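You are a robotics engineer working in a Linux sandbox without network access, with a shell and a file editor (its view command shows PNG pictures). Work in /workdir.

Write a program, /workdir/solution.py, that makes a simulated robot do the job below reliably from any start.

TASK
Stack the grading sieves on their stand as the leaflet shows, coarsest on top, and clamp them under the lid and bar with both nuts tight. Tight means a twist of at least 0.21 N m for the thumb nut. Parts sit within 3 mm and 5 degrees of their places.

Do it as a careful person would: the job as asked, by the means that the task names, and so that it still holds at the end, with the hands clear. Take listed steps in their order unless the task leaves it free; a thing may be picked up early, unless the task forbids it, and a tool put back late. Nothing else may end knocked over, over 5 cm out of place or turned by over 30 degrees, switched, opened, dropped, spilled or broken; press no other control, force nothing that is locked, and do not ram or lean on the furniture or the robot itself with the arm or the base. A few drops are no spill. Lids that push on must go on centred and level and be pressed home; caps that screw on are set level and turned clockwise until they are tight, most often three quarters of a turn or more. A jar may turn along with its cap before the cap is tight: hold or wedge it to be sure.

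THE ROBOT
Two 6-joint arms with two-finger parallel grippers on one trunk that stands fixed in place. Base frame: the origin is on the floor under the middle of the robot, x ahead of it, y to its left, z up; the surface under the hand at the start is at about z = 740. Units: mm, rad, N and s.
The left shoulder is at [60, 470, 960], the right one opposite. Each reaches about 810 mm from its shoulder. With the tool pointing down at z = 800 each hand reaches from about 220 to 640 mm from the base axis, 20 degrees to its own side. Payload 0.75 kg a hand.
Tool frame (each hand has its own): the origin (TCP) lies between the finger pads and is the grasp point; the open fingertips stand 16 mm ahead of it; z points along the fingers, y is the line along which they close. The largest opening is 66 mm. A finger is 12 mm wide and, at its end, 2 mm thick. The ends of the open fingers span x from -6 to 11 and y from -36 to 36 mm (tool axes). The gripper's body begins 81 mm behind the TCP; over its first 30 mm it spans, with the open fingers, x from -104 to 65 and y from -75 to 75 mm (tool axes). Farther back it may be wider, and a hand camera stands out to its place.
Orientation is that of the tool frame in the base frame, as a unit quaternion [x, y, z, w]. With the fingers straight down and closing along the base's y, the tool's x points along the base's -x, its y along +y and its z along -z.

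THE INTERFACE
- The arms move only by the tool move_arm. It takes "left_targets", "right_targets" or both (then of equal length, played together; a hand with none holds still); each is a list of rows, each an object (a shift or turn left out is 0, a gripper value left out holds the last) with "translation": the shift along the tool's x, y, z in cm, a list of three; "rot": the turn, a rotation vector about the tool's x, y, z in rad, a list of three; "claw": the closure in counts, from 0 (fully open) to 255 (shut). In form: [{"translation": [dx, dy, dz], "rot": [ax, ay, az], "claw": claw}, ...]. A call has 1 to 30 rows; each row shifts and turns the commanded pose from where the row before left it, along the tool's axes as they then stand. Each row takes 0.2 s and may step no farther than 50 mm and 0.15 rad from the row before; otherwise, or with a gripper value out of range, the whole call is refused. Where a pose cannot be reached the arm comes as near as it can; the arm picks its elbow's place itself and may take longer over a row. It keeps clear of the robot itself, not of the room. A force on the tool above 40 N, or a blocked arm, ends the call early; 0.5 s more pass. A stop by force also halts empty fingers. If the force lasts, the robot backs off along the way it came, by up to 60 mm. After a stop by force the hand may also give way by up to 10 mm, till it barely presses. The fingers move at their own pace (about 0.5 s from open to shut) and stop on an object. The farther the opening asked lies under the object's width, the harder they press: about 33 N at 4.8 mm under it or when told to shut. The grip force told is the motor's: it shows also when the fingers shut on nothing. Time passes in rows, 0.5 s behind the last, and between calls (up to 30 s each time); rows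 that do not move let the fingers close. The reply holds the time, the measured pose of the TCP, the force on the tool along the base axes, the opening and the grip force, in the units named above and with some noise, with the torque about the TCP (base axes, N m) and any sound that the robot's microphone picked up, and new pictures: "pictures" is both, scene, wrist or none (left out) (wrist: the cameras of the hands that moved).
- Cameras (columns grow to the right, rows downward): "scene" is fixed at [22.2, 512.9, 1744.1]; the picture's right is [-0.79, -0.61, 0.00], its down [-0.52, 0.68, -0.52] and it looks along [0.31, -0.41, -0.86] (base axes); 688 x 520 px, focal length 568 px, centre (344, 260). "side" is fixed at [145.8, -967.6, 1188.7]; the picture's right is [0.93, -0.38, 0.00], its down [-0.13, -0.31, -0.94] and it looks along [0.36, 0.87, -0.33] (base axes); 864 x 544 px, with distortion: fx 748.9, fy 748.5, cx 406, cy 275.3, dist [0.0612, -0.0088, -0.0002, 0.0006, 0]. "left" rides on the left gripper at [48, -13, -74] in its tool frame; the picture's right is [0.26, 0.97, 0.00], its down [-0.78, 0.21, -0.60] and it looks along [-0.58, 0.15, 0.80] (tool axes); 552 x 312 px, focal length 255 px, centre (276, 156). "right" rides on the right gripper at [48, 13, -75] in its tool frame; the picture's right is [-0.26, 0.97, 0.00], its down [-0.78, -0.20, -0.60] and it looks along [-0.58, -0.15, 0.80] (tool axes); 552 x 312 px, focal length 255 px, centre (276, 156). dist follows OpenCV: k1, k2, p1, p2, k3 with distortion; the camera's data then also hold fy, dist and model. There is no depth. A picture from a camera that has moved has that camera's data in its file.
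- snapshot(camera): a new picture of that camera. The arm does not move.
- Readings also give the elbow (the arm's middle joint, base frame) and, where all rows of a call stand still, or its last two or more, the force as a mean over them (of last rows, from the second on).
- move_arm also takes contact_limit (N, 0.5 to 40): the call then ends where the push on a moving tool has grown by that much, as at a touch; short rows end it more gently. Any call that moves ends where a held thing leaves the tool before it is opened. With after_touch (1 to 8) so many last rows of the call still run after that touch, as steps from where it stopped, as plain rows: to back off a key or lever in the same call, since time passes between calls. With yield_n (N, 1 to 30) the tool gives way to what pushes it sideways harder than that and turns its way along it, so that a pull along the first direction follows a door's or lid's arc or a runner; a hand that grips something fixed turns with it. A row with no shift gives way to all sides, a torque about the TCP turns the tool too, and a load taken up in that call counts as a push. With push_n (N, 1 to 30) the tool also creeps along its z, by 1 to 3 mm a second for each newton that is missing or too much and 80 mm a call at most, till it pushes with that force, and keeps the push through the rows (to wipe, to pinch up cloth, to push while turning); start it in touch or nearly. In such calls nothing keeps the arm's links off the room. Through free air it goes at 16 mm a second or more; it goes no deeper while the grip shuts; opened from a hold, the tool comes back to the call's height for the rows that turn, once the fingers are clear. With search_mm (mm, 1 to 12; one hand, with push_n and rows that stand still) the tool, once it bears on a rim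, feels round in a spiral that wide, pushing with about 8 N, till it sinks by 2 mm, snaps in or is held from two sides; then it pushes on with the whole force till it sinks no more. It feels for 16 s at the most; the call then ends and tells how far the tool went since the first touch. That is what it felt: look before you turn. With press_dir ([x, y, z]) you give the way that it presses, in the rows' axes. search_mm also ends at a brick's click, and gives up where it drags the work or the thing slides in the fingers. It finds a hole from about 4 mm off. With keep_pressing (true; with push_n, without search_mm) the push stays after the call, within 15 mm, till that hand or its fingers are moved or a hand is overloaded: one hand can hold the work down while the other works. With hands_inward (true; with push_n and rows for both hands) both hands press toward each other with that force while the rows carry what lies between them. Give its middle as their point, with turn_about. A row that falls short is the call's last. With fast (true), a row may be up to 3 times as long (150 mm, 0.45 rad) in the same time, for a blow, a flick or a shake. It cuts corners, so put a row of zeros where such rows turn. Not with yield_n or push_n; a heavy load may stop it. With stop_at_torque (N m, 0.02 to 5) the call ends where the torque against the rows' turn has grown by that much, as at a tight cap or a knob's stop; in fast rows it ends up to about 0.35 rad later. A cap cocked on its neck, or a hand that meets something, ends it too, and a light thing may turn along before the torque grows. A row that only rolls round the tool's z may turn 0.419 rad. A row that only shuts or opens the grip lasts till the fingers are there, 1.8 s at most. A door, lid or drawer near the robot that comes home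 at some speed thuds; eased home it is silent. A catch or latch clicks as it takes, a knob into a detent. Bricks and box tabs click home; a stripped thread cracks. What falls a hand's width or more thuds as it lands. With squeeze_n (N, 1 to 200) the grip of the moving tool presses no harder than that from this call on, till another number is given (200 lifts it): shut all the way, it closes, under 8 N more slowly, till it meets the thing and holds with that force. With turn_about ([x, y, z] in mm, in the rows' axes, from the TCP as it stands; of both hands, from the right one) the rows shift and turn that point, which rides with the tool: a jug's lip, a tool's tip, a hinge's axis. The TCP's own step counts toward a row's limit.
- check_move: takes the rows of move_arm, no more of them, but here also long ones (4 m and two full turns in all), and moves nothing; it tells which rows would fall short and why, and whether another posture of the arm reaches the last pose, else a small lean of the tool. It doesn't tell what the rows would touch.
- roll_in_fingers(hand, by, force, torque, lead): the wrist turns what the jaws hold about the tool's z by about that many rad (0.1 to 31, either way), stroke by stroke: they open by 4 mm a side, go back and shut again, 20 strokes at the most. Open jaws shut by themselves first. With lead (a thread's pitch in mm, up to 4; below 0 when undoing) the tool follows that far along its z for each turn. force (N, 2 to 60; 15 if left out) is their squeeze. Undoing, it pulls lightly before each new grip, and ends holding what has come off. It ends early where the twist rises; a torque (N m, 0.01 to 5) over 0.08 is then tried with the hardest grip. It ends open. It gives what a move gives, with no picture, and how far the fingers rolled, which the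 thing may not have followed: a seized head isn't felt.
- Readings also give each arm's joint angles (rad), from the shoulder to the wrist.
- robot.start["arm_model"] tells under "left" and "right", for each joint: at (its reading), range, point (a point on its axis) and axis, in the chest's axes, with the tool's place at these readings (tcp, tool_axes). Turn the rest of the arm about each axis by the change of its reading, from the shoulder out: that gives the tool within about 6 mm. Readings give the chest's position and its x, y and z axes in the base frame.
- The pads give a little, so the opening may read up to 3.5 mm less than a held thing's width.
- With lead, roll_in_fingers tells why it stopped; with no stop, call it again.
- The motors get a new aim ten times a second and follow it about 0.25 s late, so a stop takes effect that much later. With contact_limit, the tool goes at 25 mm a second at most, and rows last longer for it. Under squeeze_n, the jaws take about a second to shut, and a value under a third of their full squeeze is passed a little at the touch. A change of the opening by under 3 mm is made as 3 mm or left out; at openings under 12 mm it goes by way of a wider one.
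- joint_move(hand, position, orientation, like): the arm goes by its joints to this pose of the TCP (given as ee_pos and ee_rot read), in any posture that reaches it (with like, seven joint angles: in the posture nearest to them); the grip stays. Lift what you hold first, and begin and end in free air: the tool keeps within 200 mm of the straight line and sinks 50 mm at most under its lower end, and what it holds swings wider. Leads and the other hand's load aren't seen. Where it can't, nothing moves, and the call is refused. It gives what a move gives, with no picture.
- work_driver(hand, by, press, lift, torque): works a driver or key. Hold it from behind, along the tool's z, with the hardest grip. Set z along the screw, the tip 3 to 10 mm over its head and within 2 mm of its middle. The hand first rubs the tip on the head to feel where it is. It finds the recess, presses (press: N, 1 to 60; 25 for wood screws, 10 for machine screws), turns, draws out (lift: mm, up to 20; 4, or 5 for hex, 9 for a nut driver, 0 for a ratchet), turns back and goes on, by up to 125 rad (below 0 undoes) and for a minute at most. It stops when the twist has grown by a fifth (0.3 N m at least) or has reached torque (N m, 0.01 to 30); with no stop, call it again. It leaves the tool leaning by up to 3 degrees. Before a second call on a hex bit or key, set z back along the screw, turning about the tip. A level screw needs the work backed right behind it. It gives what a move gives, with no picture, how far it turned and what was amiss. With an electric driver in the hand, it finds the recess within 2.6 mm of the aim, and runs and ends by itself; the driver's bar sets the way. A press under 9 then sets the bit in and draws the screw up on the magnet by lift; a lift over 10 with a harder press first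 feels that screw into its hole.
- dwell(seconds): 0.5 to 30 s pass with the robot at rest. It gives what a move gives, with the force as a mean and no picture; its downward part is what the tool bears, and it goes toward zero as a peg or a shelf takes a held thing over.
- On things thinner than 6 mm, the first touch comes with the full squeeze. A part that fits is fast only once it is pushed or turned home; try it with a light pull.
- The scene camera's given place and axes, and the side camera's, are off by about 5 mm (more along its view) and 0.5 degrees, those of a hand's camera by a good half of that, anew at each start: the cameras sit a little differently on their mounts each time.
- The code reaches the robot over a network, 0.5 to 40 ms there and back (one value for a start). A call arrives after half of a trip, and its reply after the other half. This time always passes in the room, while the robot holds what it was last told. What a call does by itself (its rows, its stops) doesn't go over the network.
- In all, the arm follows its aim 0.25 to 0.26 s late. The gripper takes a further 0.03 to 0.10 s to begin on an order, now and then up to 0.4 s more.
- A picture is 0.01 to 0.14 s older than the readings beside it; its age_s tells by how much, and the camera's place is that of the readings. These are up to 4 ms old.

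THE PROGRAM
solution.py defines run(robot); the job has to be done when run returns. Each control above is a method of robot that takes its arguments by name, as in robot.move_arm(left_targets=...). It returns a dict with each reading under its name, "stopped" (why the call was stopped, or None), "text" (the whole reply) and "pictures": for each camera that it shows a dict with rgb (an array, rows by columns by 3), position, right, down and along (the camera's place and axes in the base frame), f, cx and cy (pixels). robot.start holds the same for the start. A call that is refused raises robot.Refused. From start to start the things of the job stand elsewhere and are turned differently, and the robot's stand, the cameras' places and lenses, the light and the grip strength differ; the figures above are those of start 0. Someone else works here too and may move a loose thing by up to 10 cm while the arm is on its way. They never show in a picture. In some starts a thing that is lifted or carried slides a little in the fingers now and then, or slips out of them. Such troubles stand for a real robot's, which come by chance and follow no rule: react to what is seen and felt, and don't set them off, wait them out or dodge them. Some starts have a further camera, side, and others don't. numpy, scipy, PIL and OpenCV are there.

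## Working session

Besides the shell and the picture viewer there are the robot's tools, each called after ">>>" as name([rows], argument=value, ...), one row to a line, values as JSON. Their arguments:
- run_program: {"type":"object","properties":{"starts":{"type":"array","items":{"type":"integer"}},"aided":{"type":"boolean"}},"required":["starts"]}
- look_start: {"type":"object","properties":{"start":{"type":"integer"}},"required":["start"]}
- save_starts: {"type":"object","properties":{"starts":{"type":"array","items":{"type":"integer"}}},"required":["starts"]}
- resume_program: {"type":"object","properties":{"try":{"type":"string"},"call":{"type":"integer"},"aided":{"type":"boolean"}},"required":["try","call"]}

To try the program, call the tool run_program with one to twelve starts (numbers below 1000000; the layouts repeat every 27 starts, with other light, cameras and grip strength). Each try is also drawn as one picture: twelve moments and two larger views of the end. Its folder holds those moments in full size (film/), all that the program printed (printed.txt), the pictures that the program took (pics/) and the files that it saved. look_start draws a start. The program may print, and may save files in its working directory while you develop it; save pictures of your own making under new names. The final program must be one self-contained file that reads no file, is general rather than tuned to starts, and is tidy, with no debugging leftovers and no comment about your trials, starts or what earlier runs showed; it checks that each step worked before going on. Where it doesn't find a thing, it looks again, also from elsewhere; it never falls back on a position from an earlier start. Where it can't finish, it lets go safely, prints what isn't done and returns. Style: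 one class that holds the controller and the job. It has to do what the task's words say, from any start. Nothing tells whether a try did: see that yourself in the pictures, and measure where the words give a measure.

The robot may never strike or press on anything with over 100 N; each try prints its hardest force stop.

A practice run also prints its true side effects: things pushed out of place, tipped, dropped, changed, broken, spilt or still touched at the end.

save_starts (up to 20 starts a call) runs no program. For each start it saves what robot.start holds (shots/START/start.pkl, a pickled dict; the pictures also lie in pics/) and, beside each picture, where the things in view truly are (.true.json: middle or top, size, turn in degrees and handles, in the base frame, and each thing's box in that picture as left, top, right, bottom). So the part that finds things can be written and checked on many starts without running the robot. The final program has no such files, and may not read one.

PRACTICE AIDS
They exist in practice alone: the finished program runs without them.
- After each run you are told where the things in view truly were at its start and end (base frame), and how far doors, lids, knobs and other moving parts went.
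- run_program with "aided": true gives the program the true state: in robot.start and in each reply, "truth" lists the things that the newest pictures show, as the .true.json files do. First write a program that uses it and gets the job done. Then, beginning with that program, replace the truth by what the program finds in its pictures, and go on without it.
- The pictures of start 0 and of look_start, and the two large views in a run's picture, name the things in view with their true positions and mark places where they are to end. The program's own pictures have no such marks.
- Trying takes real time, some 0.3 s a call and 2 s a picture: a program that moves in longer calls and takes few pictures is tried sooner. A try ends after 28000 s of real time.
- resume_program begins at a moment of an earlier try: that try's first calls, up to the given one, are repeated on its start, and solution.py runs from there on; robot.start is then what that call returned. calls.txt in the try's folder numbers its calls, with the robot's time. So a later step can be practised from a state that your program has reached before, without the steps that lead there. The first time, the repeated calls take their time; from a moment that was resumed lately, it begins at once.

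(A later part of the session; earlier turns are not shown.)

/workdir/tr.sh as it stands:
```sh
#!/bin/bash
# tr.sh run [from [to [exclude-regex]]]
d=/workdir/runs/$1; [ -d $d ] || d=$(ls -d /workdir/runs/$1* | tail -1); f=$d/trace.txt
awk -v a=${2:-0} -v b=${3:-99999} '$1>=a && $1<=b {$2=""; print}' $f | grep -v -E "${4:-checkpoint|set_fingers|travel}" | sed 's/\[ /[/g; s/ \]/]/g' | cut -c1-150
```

```bash
cd /workdir; ./tr.sh 021_start10 518 662 'checkpoint|set_fingers|travel|held' | cut -c1-140
```

```text
518  sight bar [405. 29.4 938.4] d[-2.7 -2.3 -0.6] t0.0 y62.0 m0.72 s0.43 err[4. 1.4 -2.6] T0/-118.0
518  sight bar [405.6 30.2 938.] d[-2.1 -1.6 -1.] t1.1 y62.0 m0.77 s0.46 err[4.5 2.2 -3.] T0/-118.0
518  misfit bar -1.1 [-0. 0. 0.]
518  mount first nut
518  see_support first nut plan(left lean 20 strain 1.7)
524  sight bar [404. 30.9 942.7] d[-2.3 -0.6 -0.1] t0.1 y62.6 m0.87 s0.32 err[3. 2.9 1.7] T0/-118.0
524  take first nut plan(left lean 20 strain 1.7)
527  sight first nut [301.5 146.1 741.4] d[2.2 1.3 1.4] t0.0 y-98.6 m0.81 s0.81 err[5.5 4.1 1.4] T0/-144.0
527  sight first nut [302.4 145.8 741.7] d[3.1 1. 1.2] t5.1 y-98.7 m0.77 s0.77 err[5.7 4.1 1.7] T0/-144.0
529  sight first nut [300.7 145.7 740.2] d[-0.8 -0.4 0.2] t0.0 y-98.6 m0.81 s0.81 err[4.7 3.7 0.2] T0/-144.0
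529  sight first nut [300.8 146. 740.5] d[-0.7 -0.1 -0.9] t0.8 y-98.6 m0.80 s0.80 err[4.7 4. 0.5] T0/-144.0
529  grasp first nut plan(left lean 20 strain 1.7) 45
530  settle True 1 miss [0.4 -0.1 -0.9] [-0. 0.1 0.1] F [-3.8 4.9 3.9]
531  settle True 0 miss [-1.4 -0.3 -0.6] [-0. 0.2 0.2] F [-4.7 5.4 4.3]
534  sight first nut [302. 146.5 784.7] d[-0.6 0.5 0.8] t1.4 y-98.8 m0.86 s0.58 err[4.8 3.3 -0.3] T1/-144.0
534  bring first nut
536  sight first nut [295.3 8.1 993.5] d[-0. -0.1 -0.2] t0.4 y-72.9 m0.79 s0.57 err[3.3 2.1 -0.5] T0/-118.0
536  sight first nut [295.4 7.8 993.2] d[0. -0.4 -0.4] t0.9 y-72.9 m0.92 s0.62 err[3.5 1.8 -0.8] T0/-118.0
538  slip_on first nut
539  sight first nut [370.3 -33.1 972.4] d[0.1 -0.1 -0.1] t0.5 y-73.0 m0.76 s0.53 err[3.3 1.9 -0.6] T1/-118.0
539  sight first nut [370.3 -32.9 972.5] d[0.1 0.1 0.] t1.0 y-73.0 m0.86 s0.61 err[3.3 2. -0.5] T1/-118.0
540  settle True 1 miss [-0.3 -0.6 1.2] [-0.5 -0.3 -0.1] F [6.5 -9.5 -1.9]
541  feel 2.5 [-7.6 -0.5 -1.1] F [-1.6 -4.2 9.1]
542  sight first nut [363.5 -33.8 958.5] d[0.1 -0.2 -0.] t2.0 y-75.5 m0.62 s0.42 err[3.4 1.5 0.5] T0/-121.0
542  sight first nut [363.3 -33. 958.7] d[-0.1 0.6 0.2] t1.1 y-75.5 m0.86 s0.58 err[3.3 1.9 0.7] T0/-121.0
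542  misfit first nut -0.7 [-0. -0.2 0.]
551  settle False 6 miss [-1.6 -1.3 -2.8] [-0.8 -0.1 -0.6] F [-1.5 1.1 -5.3]
552  feel 2.5 [-0. 4.6 5.1] F [0.5 -0.1 0.4]
553  sight first nut [370.8 -28.4 964.8] d[-0.1 0.1 0.] t2.4 y-72.0 m0.73 s0.50 err[3.6 1.8 0.8] T4/-118.0
553  sight first nut [370.9 -28.5 964.9] d[-0. -0.1 0.2] t3.6 y-72.0 m0.79 s0.55 err[3.6 1.9 0.9] T4/-118.0
553  misfit first nut 5.7 [-0.3 0.3 0.]
559  settle True 3 miss [-0. 0.8 1.2] [-0. -0.4 0.3] F [-1. 0.1 0.8]
560  feel 2.5 [4.6 -8.5 -2.1] F [-0.1 -0.8 0.3]
561  sight first nut NONE
561  sight first nut [375. -38.7 958.8] d[-0.9 3.1 1.] t18.4 y-72.3 m0.84 s0.55 err[3.9 2. -0.6] T19/-121.0
561  misfit first nut 3.9 [0.4 -0.9 0.]
566  settle True 2 miss [0.4 -0.4 0.2] [-0.2 0.2 -0.3] F [6.2 -8.8 -0.7]
567  feel 2.5 [1.3 -2.6 4.1] F [0.5 -1.4 0.7]
568  sight first nut [372.2 -35.7 963.9] d[-0. -0. 0.1] t2.6 y-72.2 m0.62 s0.40 err[4. 1.6 -0.1] T2/-120.0
568  sight first nut [370.2 -29.9 960.5] d[-2.1 5.7 -3.3] t9.1 y-72.1 m0.52 s0.34 err[2.6 5.9 -3.6] T2/-120.0
568  misfit first nut 4.9 [-0.3 0.4 0.]
568  let_go
569  SOUND heard: thud
571  sight first nut NONE
571  sight first nut NONE
571  !! mount RuntimeError('the first nut is not at its place')
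571  recover
572  mount first nut
572  see_support first nut plan(right lean 10 strain 0.8)
578  sight bar [399.4 28.4 939.2] d[-3.2 -0.4 -0.1] t0.3 y58.2 m0.68 s0.68 err[5.4 0.4 -1.8] T0/-122.0
578  take first nut plan(right lean 10 strain 0.8)
581  sight first nut NONE
581  sight first nut NONE
581  find first nut
584  locate first nut [372.2 -35.7 963.9] -> False
586  locate first nut [372.2 -35.7 963.9] -> True
586  !! take RuntimeError('the first nut was not at its place')
586  recover
587  mount first nut
587  see_support first nut plan(right lean 0 strain 1.0)
590  sight bar [400. 29.1 939.2] d[0.6 0.7 -0.] t0.0 y58.1 m0.60 s0.39 err[6. 1.1 -1.8] T0/-122.0
590  take first nut plan(right lean 0 strain 1.0)
593  sight first nut NONE
593  sight first nut NONE
593  find first nut
596  locate first nut [249.5 -82.6 738.5] -> True
596  !! take RuntimeError('the first nut was not at its place')
596  recover
597  mount first nut
597  see_support first nut plan(right lean 0 strain 1.0)
600  sight bar [399.8 28.9 939.2] d[-0.2 -0.2 -0.] t0.0 y57.9 m0.62 s0.41 err[5.8 0.9 -1.8] T0/-122.0
600  take first nut plan(right lean 0 strain 1.0)
603  sight first nut NONE
603  sight first nut NONE
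603  find first nut
608  locate first nut [244.6 2.8 739.2] -> False
610  locate first nut [244.6 2.8 739.2] -> False
612  locate first nut [244.6 2.8 739.2] -> False
632  locate first nut -> True
632  !! take RuntimeError('the first nut was not at its place')
632  recover
633  mount first nut
633  see_support first nut plan(right lean 0 strain 0.4)
638  sight bar [400.5 28.5 939.2] d[0.7 -0.4 -0.] t0.0 y57.9 m0.61 s0.40 err[6.5 0.5 -1.8] T0/-122.0
638  take first nut plan(right lean 0 strain 0.4)
641  sight first nut [454.6 -228.2 746.] d[1. -7.9 -2.] t0.0 y60.0 m0.82 s0.82 err[5.6 -0.2 -2.] T180/-4.0
641  sight first nut [453.3 -229. 746.2] d[-0.4 -8.8 1.1] t9.9 y60.6 m0.91 s0.91 err[5.4 -0.3 -1.9] T180/-4.0
643  sight first nut [454.3 -228.1 744.2] d[-0.3 0.1 -3.8] t0.0 y60.0 m0.82 s0.82 err[5.3 -0.1 -3.8] T180/-4.0
643  sight first nut [454.4 -227.7 743.7] d[-0.2 0.5 -2.3] t1.8 y60.0 m0.83 s0.83 err[5.5 0.1 -4.3] T180/-4.0
643  grasp first nut plan(right lean 0 strain 0.4) 45
644  settle True 1 miss [-0.2 -0.1 -1.5] [-0.1 -0.1 0.] F [-6.5 -4.2 2.2]
645  settle True 0 miss [0.2 0.7 -0.2] [0.1 0.3 -0.2] F [2.5 0.4 3.]
648  sight first nut [453.8 -227.9 787.3] d[0.1 0.4 -1.3] t3.6 y60.3 m0.79 s0.57 err[5.5 -0.3 -5.7] T180/-4.0
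648  bring first nut
650  sight first nut [287.5 6.1 989.9] d[0. -0. -0.1] t0.5 y136.8 m0.57 s0.36 err[6.4 0.2 -6.1] T176/72.0
650  sight first nut [283.9 11.1 988.8] d[-3.6 4.9 -1.3] t5.6 y136.8 m0.46 s0.31 err[3.5 4.5 -7.3] T176/72.0
652  slip_on first nut
653  sight first nut [362.6 -34.1 970.9] d[0. 0.1 -0.] t0.3 y136.9 m0.66 s0.42 err[7.6 -0.1 -6.1] T176/73.0
653  sight first nut [362.5 -33.9 970.8] d[-0.1 0.3 -0.1] t0.5 y136.9 m0.70 s0.44 err[7.5 0. -6.2] T176/73.0
657  settle True 4 miss [0.5 0.6 -1.2] [-0.1 0. 0.1] F [-4.9 -6.3 -5.]
658  feel 2.5 [1. -1. -11.4] F [3. 3.4 2.1]
659  sight first nut [363.1 -33.4 944.9] d[-0.1 0.1 0.1] t1.2 y137.1 m0.49 s0.32 err[7.1 0.4 -6.1] T179/73.0
659  sight first nut [362.8 -32.9 944.8] d[-0.4 0.6 0.1] t4.5 y137.2 m0.66 s0.42 err[6.9 0.4 -6.2] T179/73.0
659  misfit first nut -10.1 [0.2 -0.8 0.]
659  let_go
662  sight first nut [362.9 -33.9 947.5] d[0.2 -0.9 2.6] t0.0 y137.1 m0.72 s0.72 err[6.9 0.2 -3.5] T180/73.0
662  sight first nut [362.9 -34.1 947.7] d[0.1 -1.1 2.8] t0.8 y137.1 m0.73 s0.73 err[6.9 0.1 -3.3] T180/73.0
662  misfit first nut -8.7 [0. 0. 0.]
662  tighten first nut
```

```bash
cd /workdir && ls && wc -l src/*.py job.py && cat src/a_kin.py src/b_shapes.py
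```

```text
__pycache__
build.py
cal9.pkl
cal9b.pkl
dev.py
ed.py
exp_survey.py
film.py
fit0.py
job.py
off.py
pics
rec.py
rel.py
runs
shots
solution.py
src
start0
sv.py
t1.py
t10.py
t11.py
t12.py
t13.py
t14.py
t15.py
t16.py
t17.py
t18.py
t2.py
t21.py
t22.py
t23.py
t24.py
t25.py
t26.py
t3.py
t4.py
t5.py
t6.py
t7.py
t8.py
t9.py
tools.py
tr.sh
v
vt.py
   127 src/a_kin.py
   249 src/b_shapes.py
   194 src/c_motion.py
   331 src/d_vision.py
   155 src/e_plan.py
   187 src/f_handle.py
   124 src/g_stand.py
   267 src/h_job.py
  1634 job.py
  3268 total
"""Stack the grading sieves on their stand and clamp them under the lid and bar.

Lengths are in mm, angles in rad, and places in the robot's base frame.
"""
from types import SimpleNamespace

import cv2
import numpy as np
from scipy import ndimage
from scipy.spatial.transform import Rotation

UP = np.array([0.0, 0.0, 1.0])
DEG = np.pi / 180

# The arms: six driven joints each, mirrored about the robot's middle.
DRIVEN = [0, 1, 3, 4, 5, 6]
UPPER_ARM = np.array([60.0, 0.0, 300.0])
FOREARM, HAND = 300.0, 199.7
LOWEST = np.array([-2.9, -1.7, 0.35, -2.9, -1.75, -2.95])
HIGHEST = np.array([2.9, 1.18, 2.9, 2.9, 2.12, 2.95])
PLAY = np.array([2, 14, 8, 4, 3, 4]) / 1000         # how far friction keeps each joint behind its aim
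SAG = np.array([0, 21, 4, 1.5, 3, -2]) / 1000       # and how far the arm's weight does
FINE = np.array([1, 0, 0, 1, 1, 1])                 # the joints that follow small moves
STILL = {'rot': [0, 0, 0]}


def turn(axis, angle):
    """Rotation matrices about x, y or z (axis 0, 1 or 2) for one angle or many."""
    angle = np.asarray(angle, float)
    i, j = (axis + 1) % 3, (axis + 2) % 3
    matrix = np.zeros(angle.shape + (3, 3))
    matrix[..., axis, axis] = 1
    matrix[..., i, i] = matrix[..., j, j] = np.cos(angle)
    matrix[..., j, i] = np.sin(angle)
    matrix[..., i, j] = -np.sin(angle)
    return matrix


def from_vector(vector):
    return Rotation.from_rotvec(vector).as_matrix()


def to_vector(matrix):
    return Rotation.from_matrix(matrix).as_rotvec()


def unit(vector):
    return vector / (np.linalg.norm(vector, axis=-1, keepdims=True) + 1e-12)


def heading(vector):
    return np.arctan2(vector[1], vector[0])


def level(angle):
    """The horizontal unit vector with this heading."""
    return np.array([np.cos(angle), np.sin(angle), 0.0])


def wrap(angle, period=2 * np.pi):
    return (angle + period / 2) % period - period / 2


def apart(a, b):
    """Horizontal distance."""
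    return np.hypot(a[0] - b[0], a[1] - b[1])


def pointing(yaw, lean=0.0, bank=0.0):
    """Tool axes: fingers down, camera looking along yaw, fingertips swung that way by lean."""
    return turn(2, yaw) @ turn(1, -lean) @ turn(0, bank) @ np.diag([-1.0, 1.0, -1.0])


def links(arm, joints):
    """TCP, tool axes, and a point on and the direction of each joint's axis."""
    q = np.moveaxis(np.asarray(joints, float), -1, 0)
    frames = [turn(2, arm.sign * q[0])]
    for axis, angle in ((1, q[1]), (1, q[2]), (2, arm.sign * q[3]), (1, q[4]), (2, arm.sign * q[5])):
        frames.append(frames[-1] @ turn(axis, angle))
    elbow = arm.shoulder + frames[1] @ UPPER_ARM
    wrist = elbow + FOREARM * frames[2][..., 2]
    pivots = [arm.shoulder, arm.shoulder, elbow, wrist, wrist, wrist]
    axes = [arm.sign * f[..., 2] if k in (0, 3, 5) else f[..., 1] for k, f in enumerate(frames)]
    return wrist + HAND * frames[5][..., 2], frames[5], pivots, axes


def forward(arm, joints):
    return links(arm, joints)[:2]


def jacobian(arm, joints, point):
    """How a point that rides with the tool shifts and turns with each joint."""
    _, _, pivots, axes = links(arm, joints)
    axes = np.array(axes)
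    return np.hstack([np.cross(axes, point - np.array(pivots)), axes]).T


def inverse(arm, place, axes):
    """The elbow-up joint angles for a tool pose, or None where it is out of reach."""
    wrist = place - HAND * axes[:, 2] - arm.shoulder
    upper, crank = np.linalg.norm(UPPER_ARM), np.arctan2(UPPER_ARM[0], UPPER_ARM[2])
    cosine = (wrist @ wrist - upper ** 2 - FOREARM ** 2) / (2 * upper * FOREARM)
    if abs(cosine) >= 1:
        return None
    bend, waist = np.arccos(cosine), heading(wrist)
    lift = np.arctan2(np.hypot(*wrist[:2]), wrist[2]) - np.arctan2(FOREARM * np.sin(bend), upper + FOREARM * cosine)
    rest = (turn(2, waist) @ turn(1, lift + bend)).T @ axes
    roll = wrap(np.arctan2(rest[1, 2], rest[0, 2]), np.pi)
    rest = turn(2, -roll) @ rest
    pitch, spin = np.arctan2(rest[0, 2], rest[2, 2]), np.arctan2(rest[1, 0], rest[1, 1])
    joints = np.array([arm.sign * waist, lift - crank, bend + crank, arm.sign * roll, pitch, arm.sign * spin])
    return joints if (joints > LOWEST).all() and (joints < HIGHEST).all() else None


def camera_pose(picture):
    u, _, v = np.linalg.svd(np.array([picture['right'], picture['down'], picture['along']]).T)
    return np.array(picture['position'], float), u @ v


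def upright(direction):
    """The least turn that makes this direction point straight up."""
    axis = np.cross(direction, UP)
    return from_vector(unit(axis) * np.arctan2(np.linalg.norm(axis), direction[2]))


def tilt(axes):
    return np.arccos(np.clip(axes[2, 2], -1, 1))


# Colours as points in the plane of hue and saturation, after white balance.
PAINTS = {
    'table': (-0.165, 0.17), 'board': (0.30, 0.20), 'grey': (0.01, 0.01),
    'purple': (-0.01, -0.48), 'blue': (-0.44, -0.41), 'green': (-0.28, 0.46),
    'yellow': (0.53, 0.58), 'orange': (0.71, 0.31), 'red': (0.80, 0.05),
}
LABELS = list(PAINTS)
TABLE_RGB = np.array([0.735, 1.0, 0.80])
SIEVES = ['purple', 'blue', 'green', 'yellow', 'orange', 'red']     # finest to coarsest

# The things, each measured from the middle of its foot.
TABLE, BOARD = 740.0, 748.0
RADIUS, BORE, RIM, LEDGE, SKIRT = 49.1, 46.2, 29.0, 9.7, 7.0
PITCH = RIM - SKIRT
BASE, POST, COLLAR, STUD, STUD_RADIUS = np.array([95.0, 65.0, 20.0]), 72.0, 201.0, 229.0, 3.5
BAR, BAR_LIFT = np.array([88.0, 13.0, 10.0]), 7.0
LID_RADIUS, LID_TOP, KNOB_RADIUS, KNOB_TOP = 50.0, 8.0, 13.5, 25.0
NUT_RADIUS, NUT_TOP, NUT_HEAD = 15.0, 16.0, 10.0
MIDDLE = {'sieve': 18.0, 'pan': 18.0, 'lid': 8.0, 'bar': 8.0, 'nut': 10.0, 'stand': 20.0, 'studs': 215.0}
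OPENING = {'sieve': 30.0, 'pan': 30.0, 'lid': 52.0, 'bar': 50.0, 'nut': 55.0}    # of the fingers, to take each
GRIPPED = {'sieve': 0.4, 'pan': 0.4, 'lid': 18.0, 'bar': 18.0, 'nut': 20.0}     # the least opening with each between them
STEP = {'pan': 20.0, 'sieve': PITCH, 'lid': PITCH, 'nut': 17.0}   # from its support's foot to each one's
DEPTH = {'pan': 4.0, 'sieve': SKIRT, 'lid': SKIRT, 'bar': 28.0, 'nut': 11.0}        # how far each goes into or over it
NUT_REACH = 540.0       # from a shoulder, with the hand upright over a stud
CAUGHT = {'pan': 3.0, 'sieve': 4.0, 'lid': 3.5, 'bar': 4.0, 'nut': 5.5}          # standing higher than this, it has caught
STROKE, TWIST = 5.6, 0.26       # one turn of the wrist on a nut, and the torque (N m) that ends it
PIVOT = 61.0            # pulled by one post, the stand turns about a point this far beyond its middle
LEANS = (0, 10, -10, 20, -20, 30, -30, 42, -42, 55)
# Postures for the first look round: bearing, reach, height, yaw, lean and bank.
SURVEY = [(15, 250, 1040, -30, -10, 0), (12, 420, 1040, -25, -10, 0), (30, 300, 1030, -20, -10, 15),
          (55, 330, 1030, 0, -10, 0), (55, 480, 1030, -80, 0, 15), (45, 480, 1040, 0, -5, -10),
          (35, 520, 1030, -150, 0, 0), (15, 480, 1030, -70, 0, 0), (8, 500, 1030, 90, 0, 0), (10, 330, 1030, 60, -10, -15)]

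# The grid of the plan views of the table.
CELL = 3.0
GRID_X, GRID_Y = np.meshgrid(np.arange(150, 1000, CELL), np.arange(-800, 1000, CELL), indexing='ij')


def chroma(rgb):
    red, green, blue = np.moveaxis(rgb, -1, 0)
    return np.stack([red - (green + blue) / 2, 0.866 * (green - blue)], -1) / (rgb.max(-1, keepdims=True) + 2)


def likeness(rgb, test):
    """How much pixels look like the inner side of an edge of this sort."""
    if test in ('dark', 'light', 'shade'):
        return np.log((rgb.mean(-1) if test == 'shade' else rgb.min(-1)) + 10) * (-1 if test == 'dark' else 1)
    colour = chroma(rgb)
    if test in SIEVES:
        paint = np.array(PAINTS[test])
        along, off = colour @ unit(paint), colour @ unit(paint[::-1] * [1, -1])
        pale = np.clip((along - 2.5 * abs(off)) / 0.2, 0, 1)
        return 0.6 * pale + 0.5 * np.maximum(1 - np.linalg.norm(colour - paint, axis=-1) / 0.5, 0)
    like = np.maximum(1 - np.linalg.norm(colour - PAINTS['grey'], axis=-1) / 0.22, 0)
    return 0.6 * like - np.log(rgb.max(-1) + 10) if test == 'black' else like


def sample(image, pixels):
    """An image's values at any array of (column, row) places."""
    flat = pixels.reshape(-1, 2).astype(np.float32)
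    padded = np.resize(flat, (len(flat) // 1000 + 1, 1000, 2))
    values = cv2.remap(image, padded, None, cv2.INTER_LINEAR, borderMode=cv2.BORDER_REPLICATE)
    return values.reshape(-1, *image.shape[2:])[:len(flat)].reshape(pixels.shape[:-1] + image.shape[2:])


def circle(radius, height, middle=(0.0, 0.0), count=72):
    """An outline is an array of [point, tangent, way out of the surface] rows."""
    out = turn(2, np.arange(count) * 2 * np.pi / count)[..., 0]
    return np.stack([radius * out + [*middle, height], np.cross(UP, out), out], 1)


def lobes():
    """The outline of a thumb nut's top."""
    angles = np.arange(64) * np.pi / 32
    points = (14.75 + 0.65 * np.cos(8 * angles))[:, None] * turn(2, angles)[..., 0] + NUT_TOP * UP
    along = unit(np.roll(points, -1, 0) - np.roll(points, 1, 0))
    return np.stack([points, along, np.cross(along, UP)], 1)


def line(start, end, out, spacing=5):
    start, end = np.array(start, float), np.array(end, float)
    count = max(3, int(np.linalg.norm(end - start) / spacing))
    points = start + np.outer((np.arange(count) + 0.5) / count, end - start)
    return np.stack(np.broadcast_arrays(points, unit(end - start), np.array(out, float)), 1)


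def faces(outline, eye):
    return np.einsum('ij,ij->i', outline[:, 2], eye - outline[:, 0]) > 0


def wall(top, drop, eye):
    """The silhouette of an upright wall: its foot where it faces the eye, else its top."""
    outline = top.copy()
    outline[faces(top, eye), 0, 2] -= drop
    return outline


def hollow(top, bottom, eye):
    """The silhouette of the inside of a round wall, less what its near side hides."""
    top, bottom, radius = top * [[1], [1], [-1]], bottom * [[1], [1], [-1]], np.hypot(*top[0, 0, :2])
    outline = np.where(faces(top, eye)[:, None, None], bottom, top)
    points = outline[:, 0]
    at_rim = points + (eye - points) * ((top[0, 0, 2] - points[:, 2]) / (eye[2] - points[:, 2]))[:, None]
    return outline[np.hypot(*at_rim[:, :2].T) < radius + 0.01]


def rectangle(size, end_spacing=5):
    x, y, z = size
    return np.vstack([line((k * x, -y, z), (k * x, y, z), (k, 0, 0), end_spacing) for k in (1, -1)]
                     + [line((-x, k * y, z), (x, k * y, z), (0, k, 0)) for k in (1, -1)])


def stud(middle, eye):
    """The silhouette of a stud and the collar under it."""
    side = unit(np.cross(UP, eye - [*middle, 0]))
    tip, collar = circle(STUD_RADIUS - 0.5, STUD, middle, 12), circle(8.7, COLLAR, middle, 28)
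    flanks = [line(k * STUD_RADIUS * side + [*middle, COLLAR + 7], k * STUD_RADIUS * side + [*middle, STUD - 1], k * side, 2)
              for k in (1, -1)]
    return np.vstack(flanks + [tip[~faces(tip, eye)], wall(collar[abs(collar[:, 2] @ side) > 0.55], 5, eye)])


def outlines(part, eye):
    """The edges that a part shows to an eye in its own frame, each with the test that finds it."""
    if part.kind in ('sieve', 'pan'):
        inside = hollow(circle(BORE, RIM - 0.3), circle(BORE, LEDGE), eye)
        chamfer = circle(BORE, RIM - 1.3) * [[1], [1], [-1]]
        paint, near = part.name if part.kind == 'sieve' else 'light', inside[:, 0, 2] > LEDGE
        return [(paint, wall(circle(RADIUS, RIM), PITCH - 0.5, eye)), (paint, inside[near]), ('shade', inside[~near]),
                ('shade', chamfer[faces(chamfer, eye)])]
    if part.kind == 'lid':
        return [('light', wall(circle(LID_RADIUS, LID_TOP), 2, eye)),
                ('dark', wall(circle(KNOB_RADIUS, KNOB_TOP, count=36), KNOB_TOP - LID_TOP, eye))]
    if part.kind == 'bar':
        top = rectangle(BAR, 3)
        return [('grey', top[~faces(top, eye)]), ('light', top[faces(top, eye)])] + [
            ('dark', circle(4.2, BAR[2], (x, 0), 10)) for x in (POST, -POST)]
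    if part.kind == 'nut':
        return [('black', wall(lobes(), NUT_HEAD, eye)), ('dark', circle(4.3, NUT_TOP, count=24))]
    if part.kind == 'studs':
        return [('grey', stud((x, 0), eye)) for x in (POST, -POST)]
    top = rectangle(BASE - [1, 1, 0])
    return [('grey', top[~faces(top, eye)]),
            ('dark', np.vstack([wall(circle(51.7, BASE[2] + 4), 4, eye), hollow(circle(47.3, BASE[2] + 4), circle(47.3, BASE[2]), eye)]))]


def stencil(kind, yaw):
    """Where a part's own colour lies in a plan view, and where the table shows around it."""
    reach = {'stand': 150, 'bar': 114, 'nut': 36}.get(kind, 78)
    x, y = np.mgrid[-reach:reach + 1:CELL, -reach:reach + 1:CELL]
    along, across = np.abs(x * np.cos(yaw) + y * np.sin(yaw)), np.abs(y * np.cos(yaw) - x * np.sin(yaw))
    if kind in ('stand', 'bar'):
        size = BASE if kind == 'stand' else BAR
        beyond = np.maximum(along - size[0], across - size[1])
    else:
        beyond = np.hypot(x, y) - (NUT_RADIUS if kind == 'nut' else RADIUS)
    if kind == 'sieve':
        return abs(beyond + 1) < 2.5, (beyond < -25) | (abs(beyond - 22) < 5)
    return beyond < -3, abs(beyond - 13) < 5


def finger(width, side):
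    """The corners of one finger in the tool frame."""
    corners = np.array([[-7, 0, 17], [7, 0, 17], [-7, 3, 17], [7, 3, 17], [-24, 0, -58], [24, 0, -58],
                        [-25, 24, -45], [25, 24, -45], [-25, 26, -68], [25, 26, -68]], float)
    return (corners + [0, width / 2, 0]) * [1, side, 1]


def hand_balls(arm, width):
    """Balls (x, y, z, radius) that fill the gripper, the first four of them its fingertips."""
    half = width / 2
    balls = [(0, k * (half + y), z, r) for y, z, r in ((1, 11, 5), (4, -2, 9), (7, -18, 13)) for k in (1, -1)]
    balls += [(j * x, k * (half + 11), z, 15) for x, z in ((8, -36), (11, -58)) for j in (1, -1) for k in (1, -1)]
    balls += [(x, y, -94, 19) for x in (13, -13) for y in (-60, -30, 0, 30, 60)]
    balls += [(-8, 0, -125, 30), (0, 0, -165, 32), (0, 0, -200, 35), (50, 13 * arm.sign, -85, 16)]
    return np.array(balls + [(-60, 0, -120, 23), (-85, 0, -112, 27), (-103, 0, -105, 25)], float)


def part_balls(part):
    """Balls that fill a part, in its own frame."""
    if part.kind == 'nut':
        return np.array([[0, 0, 12, 15.0]])
    if part.kind == 'bar':
        return np.array([[x, 0, 9, 13] for x in np.linspace(-76, 76, 9)])
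    radius = 8 if part.kind == 'lid' else 14
    return np.column_stack([circle(RADIUS - radius, radius, count=16)[:, 0], np.full(16, radius)])


def hull(part):
    """Points that enclose a part, in its own frame."""
    if part.kind == 'bar':
        return np.vstack([rectangle(BAR * [1, 1, k])[:, 0] for k in (0, 1)])
    rings = {'nut': ((8, 0), (NUT_RADIUS, NUT_TOP - NUT_HEAD), (NUT_RADIUS, NUT_TOP)),
             'lid': ((BORE, 0), (LID_RADIUS, LID_TOP), (KNOB_RADIUS, KNOB_TOP))}.get(
        part.kind, ((BORE, 0), (RADIUS, SKIRT), (RADIUS, RIM)))
    return np.vstack([circle(*ring)[:, 0] for ring in rings])


def towed(pivot, path, side):
    """The stand's places and yaws as one post is led along a path (or along many) and the pivot trails it."""
    ways = []
    for post in path:
        ways.append(unit(post - pivot))
        pivot = post - (POST + PIVOT) * ways[-1]
    ways = np.array(ways)
    return path - POST * ways, np.arctan2(side * ways[..., 1], side * ways[..., 0])


def prism(place, top, radius, size=(0, 0), yaw=0.0):
    """An upright obstacle: a rectangle of this half size, widened all round by the radius."""
    return [place[0], place[1], top, radius, size[0], size[1], yaw]


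def prism_gap(points, prisms):
    """The level distance from each point to each prism, below zero inside."""
    x, y, _, radius, half_x, half_y, yaw = np.asarray(prisms, float).reshape(-1, 7).T
    dx, dy = points[..., :1] - x, points[..., 1:2] - y
    along = abs(dx * np.cos(yaw) + dy * np.sin(yaw)) - half_x
    across = abs(dy * np.cos(yaw) - dx * np.sin(yaw)) - half_y
    return np.hypot(np.maximum(along, 0), np.maximum(across, 0)) + np.minimum(np.maximum(along, across), 0) - radius


def footprint(part):
    yaw = heading(part.axes[:, 0])
    if part.kind in ('stand', 'bar'):
        size = BASE if part.kind == 'stand' else BAR
        return prism(part.place, part.place[2] + size[2], 0, size, yaw)
    radius, height = (NUT_RADIUS, NUT_TOP) if part.kind == 'nut' else (RADIUS, RIM)
    return prism(part.place, part.place[2] + height + radius * np.sin(tilt(part.axes)), radius + 1)


def at_cells(image, points):
    """A plan view's values under these points."""
    rows = np.clip(np.rint((points[..., 0] - GRID_X[0, 0]) / CELL), 0, image.shape[0] - 1).astype(int)
    columns = np.clip(np.rint((points[..., 1] - GRID_Y[0, 0]) / CELL), 0, image.shape[1] - 1).astype(int)
    return image[rows, columns]


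def rectangles(mask, least_area):
    """The smallest rectangles round a mask's large patches, largest first, as prisms."""
    patches, count = ndimage.label(mask)
    areas = np.bincount(patches.ravel())[1:] * CELL ** 2
    found = []
    for index in np.argsort(-areas)[:(areas > least_area).sum()]:
        cells = patches == index + 1
        middle, size, angle = cv2.minAreaRect(np.float32([GRID_X[cells], GRID_Y[cells]]).T.copy())
        found.append(prism(middle, 0, 0, np.array(size) / 2 + CELL / 2, angle * DEG))
    return found
```

```bash
cd /workdir && cat src/c_motion.py
```

```text
class SieveStacker:
    """Sees the table, moves the arms and does the job. A step that fails raises RuntimeError."""

    def __init__(self, robot):
        self.robot, self.now = robot, robot.start
        self.arms = [self.new_arm('left', -1), self.new_arm('right', 1)]
        self.stand = self.new_part('stand', 'stand')
        self.layers = [self.new_part('pan', 'pan')] + [self.new_part('sieve', name) for name in SIEVES]
        self.layers += [self.new_part('lid', 'lid'), self.new_part('bar', 'bar')]
        self.nuts = [self.new_part('nut', name) for name in ('first nut', 'second nut')]
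        self.parts = self.layers + self.nuts
        self.held = None            # the part in a hand and its pose in that tool's frame
        self.active = self.arms[0]  # the arm whose turn it is
        self.observer = None        # the arm whose camera last measured the stack
        self.room = None            # the table, the boards and what stands on them
        self.gains, self.sightings = {}, []

    def new_arm(self, name, sign):
        arm = SimpleNamespace(name=name, sign=sign, shoulder=np.array([60.0, -470.0 * sign, 960.0]),
                              error=np.zeros(12), sense=np.zeros(6), offset=None, parked=False, unsure=True)
        arm.aim, arm.sent = self.reading(arm), self.read_pose(arm)
        tcp, tool = forward(arm, arm.aim)
        eye, axes = camera_pose(self.now['pictures'][name])
        arm.mount = tool.T @ (eye - tcp), tool.T @ axes
        return arm

    @staticmethod
    def new_part(kind, name):
        return SimpleNamespace(kind=kind, name=name, place=None, axes=np.eye(3), mark=None,
                               lost=False, seated=False, side=0, tight=False)

    # ----- readings -----

    def reading(self, arm):
        return np.array(self.now[arm.name + '_joint angles'])[DRIVEN]

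    def read_pose(self, arm):
        return np.array(self.now[arm.name + '_ee_pos']), Rotation.from_quat(self.now[arm.name + '_ee_rot']).as_matrix()

    def opening(self, arm):
        return self.now[arm.name + '_width']

    def joints(self, arm):
        """The joint angles with their zero errors taken out."""
        return self.reading(arm) + arm.error[:6]

    def pose(self, arm):
        return forward(arm, self.joints(arm))

    # ----- moving -----

    def send(self, arm, rows, **options):
        """Play rows on one arm; False if they were cut short."""
        for first in range(0, len(rows), 30):
            self.now = self.robot.move_arm(**{arm.name + '_targets': rows[first:first + 30]}, **options)
            if self.now['stopped']:
                arm.aim, arm.sent, arm.sense, arm.unsure = self.reading(arm), self.read_pose(arm), np.zeros(6), True
                if self.held and 'left the tool' in self.now['stopped']:
                    self.lose()
                return False
        return True

    def resume(self, arm):
        """In free air, make the robot's commanded pose the one that the rows are reckoned from, if that is in doubt."""
        if arm.unsure:
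            arm.unsure = False
            self.now = self.robot.joint_move(hand=arm.name, position=list(arm.sent[0]), like=list(np.insert(arm.aim, 2, 0)),
                                             orientation=list(Rotation.from_matrix(arm.sent[1]).as_quat()))

    def drive(self, arm, aims, step=40.0, **options):
        """Command a run of joint angles, as rows no longer than step."""
        rows = []
        for aim in aims:
            places, axes = forward(arm, np.linspace(arm.aim, aim, 13))
            shift = np.linalg.norm(np.diff(places, axis=0), axis=1).max()
            swing = np.linalg.norm(to_vector(axes[:-1].transpose(0, 2, 1) @ axes[1:]), axis=1).max()
            count = int(12 * max(shift / step, swing / 0.135)) + 1
            for place, tool in zip(*forward(arm, np.linspace(arm.aim, aim, count + 1)[1:])):
                rows.append({'translation': list(arm.sent[1].T @ (place - arm.sent[0]) / 10),
                             'rot': list(to_vector(arm.sent[1].T @ tool))})
                arm.sent = place, tool
            arm.aim = aim
        return self.send(arm, rows, **options)

    @staticmethod
    def load(arm, joints):
        """How much each joint's sag and friction grow with the arm's reach."""
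        return np.array([1, apart(links(arm, joints)[2][3], arm.shoulder) / 500, 1, 1, 1, 1])

    def move(self, arm, path, step=40.0, **options):
        """Go through true joint angles, aiming each joint ahead by its sag and friction."""
        aims, last = [], self.joints(arm)
        for joints in path:
            sense = np.where(abs(joints - last) > 0.003, np.sign(joints - last), arm.sense)
            if (sense != arm.sense).any():
                aims.append(last - arm.error[:6] + (sense * PLAY - SAG) * self.load(arm, last))
            aims.append(joints - arm.error[:6] + (sense * PLAY - SAG) * self.load(arm, joints))
            arm.sense, last = sense, joints
        arm.parked = False
        return self.drive(arm, aims, step, **options)

    def slide(self, arm, place, axes, step=15.0, **options):
        """Go to a pose in a straight line."""
        start, tool = self.pose(arm)
        swing = to_vector(axes @ tool.T)
        shares = np.linspace(0, 1, int(np.linalg.norm(place - start) / 30) + 2)[1:]
        path = [inverse(arm, start + share * (place - start), from_vector(share * swing) @ tool) for share in shares]
        if any(joints is None for joints in path):
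            raise RuntimeError(f'the {arm.name} arm cannot reach that far')
        return self.move(arm, path, step, **options)

    def nudge(self, arm, change, **options):
        """Turn joints by small angles, taking up the play of those that reverse."""
        sense = np.where(change != 0, np.sign(change), arm.sense)
        play = 0.7 * (sense - arm.sense) * PLAY * self.load(arm, arm.aim)
        arm.sense = sense
        return self.drive(arm, [arm.aim + change + play], 15.0, **options)

    def settle(self, arm, place, axes, across=1.0, height=2.0, point=np.zeros(3), yaw=0.03, tries=6):
        """Bring a point of the tool to its place within these limits, moving as few of the sticky joints as will do."""
        weights = np.array([1 / across, 1 / across, 1 / height, 50, 50, 1.4 / yaw])
        for _ in range(tries):
            tcp, tool = self.pose(arm)
            miss = np.r_[place + axes @ point - tcp - tool @ point, to_vector(axes @ tool.T)] * weights
            if np.hypot(*miss[:2]) < 1 and abs(miss[2]) < 1 and abs(miss[3:]).max() < 1.4:
                return True
            rows = jacobian(arm, self.joints(arm), tcp + tool @ point) * weights[:, None]
            choices = []
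            for choice in range(1, 64):
                used = rows * (choice >> np.arange(6) & 1)
                change = np.linalg.solve(used.T @ used + np.eye(6), used.T @ miss)
                jitter = used * np.array([2, 3, 3, 3, 3, 2]) / 1000
                choices.append((((used @ change - miss) ** 2).sum() + (jitter ** 2).sum(), change))
            if not self.nudge(arm, min(choices, key=lambda choice: choice[0])[1]):
                break
        return False

    def fine_moves(self, arm):
        """The joint changes that shift the held part by 1 mm along x, y and z; the level ones by the finer joints alone."""
        rows = jacobian(arm, self.joints(arm), self.held_pose().place)
        fine = np.linalg.pinv(rows * np.c_[[1, 1, 0.3, 30, 30, 150]] * FINE)
        return np.array([fine[:, 0] * FINE, fine[:, 1] * FINE, np.linalg.pinv(rows)[:, 2]])

    def sway(self, arm, shift):
        """Move the held part sideways by a few millimetres at most."""
        self.nudge(arm, unit(shift) * min(np.linalg.norm(shift), 4) @ self.fine_moves(arm))

    def feel(self, arm, width):
        """Press down lightly and let the robot feel round for a hole."""
        place, axes = arm.sent
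        if self.send(arm, [STILL] * 2, push_n=5, search_mm=width, press_dir=list(-self.pose(arm)[1][2])):
            arm.sent, arm.unsure = (np.r_[place[:2], self.read_pose(arm)[0][2]], axes), True
            arm.aim = inverse(arm, *arm.sent)

    def roll(self, arm, angle, pace, **options):
        """Turn the tool about its own axis, clockwise as seen from the wrist; False if it was stopped."""
        count, aim = int(abs(angle) / pace) + 1, arm.aim
        arm.aim, arm.sent = aim + [0, 0, 0, 0, 0, arm.sign * angle], (arm.sent[0], arm.sent[1] @ turn(2, angle))
        if self.send(arm, [{'rot': [0, 0, angle / count]}] * count, **options):
            return True
        self.drive(arm, [np.r_[aim[:5], arm.aim[5]]])
        return False

    def set_fingers(self, arm, width):
        """Open the fingers to about this width, or shut them; gives the opening that results."""
        self.send(arm, [{'claw': int(np.clip(255 * (1 - width / 66), 0, 255))}, STILL])
        return self.opening(arm)

    def look(self, arm):
        self.send(arm, [STILL], pictures='wrist')
        return self.develop(self.now, arm.name)

    def overlook(self):
        return self.develop(self.robot.snapshot(camera='scene'), 'scene')

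    @staticmethod
    def posture(arm, bearing, reach, height, yaw=0, lean=0, bank=0):
        """Joint angles for a pose told from the shoulder, its angles in degrees toward the robot's middle."""
        place = arm.shoulder * [1, 1, 0] + reach * level(arm.sign * bearing * DEG) + height * UP
        return inverse(arm, place, pointing(arm.sign * (bearing + yaw) * DEG, lean * DEG, arm.sign * bank * DEG))

    def park(self, arm):
        if not arm.parked:
            self.travel(arm, self.posture(arm, 15, 250, 1040))
            arm.parked = arm.unsure = True

    def take_turn(self, arm):
        """Get the other arm out of this one's way."""
        for other in self.arms:
            if other is not arm:
                self.park(other)
        self.active = arm
```

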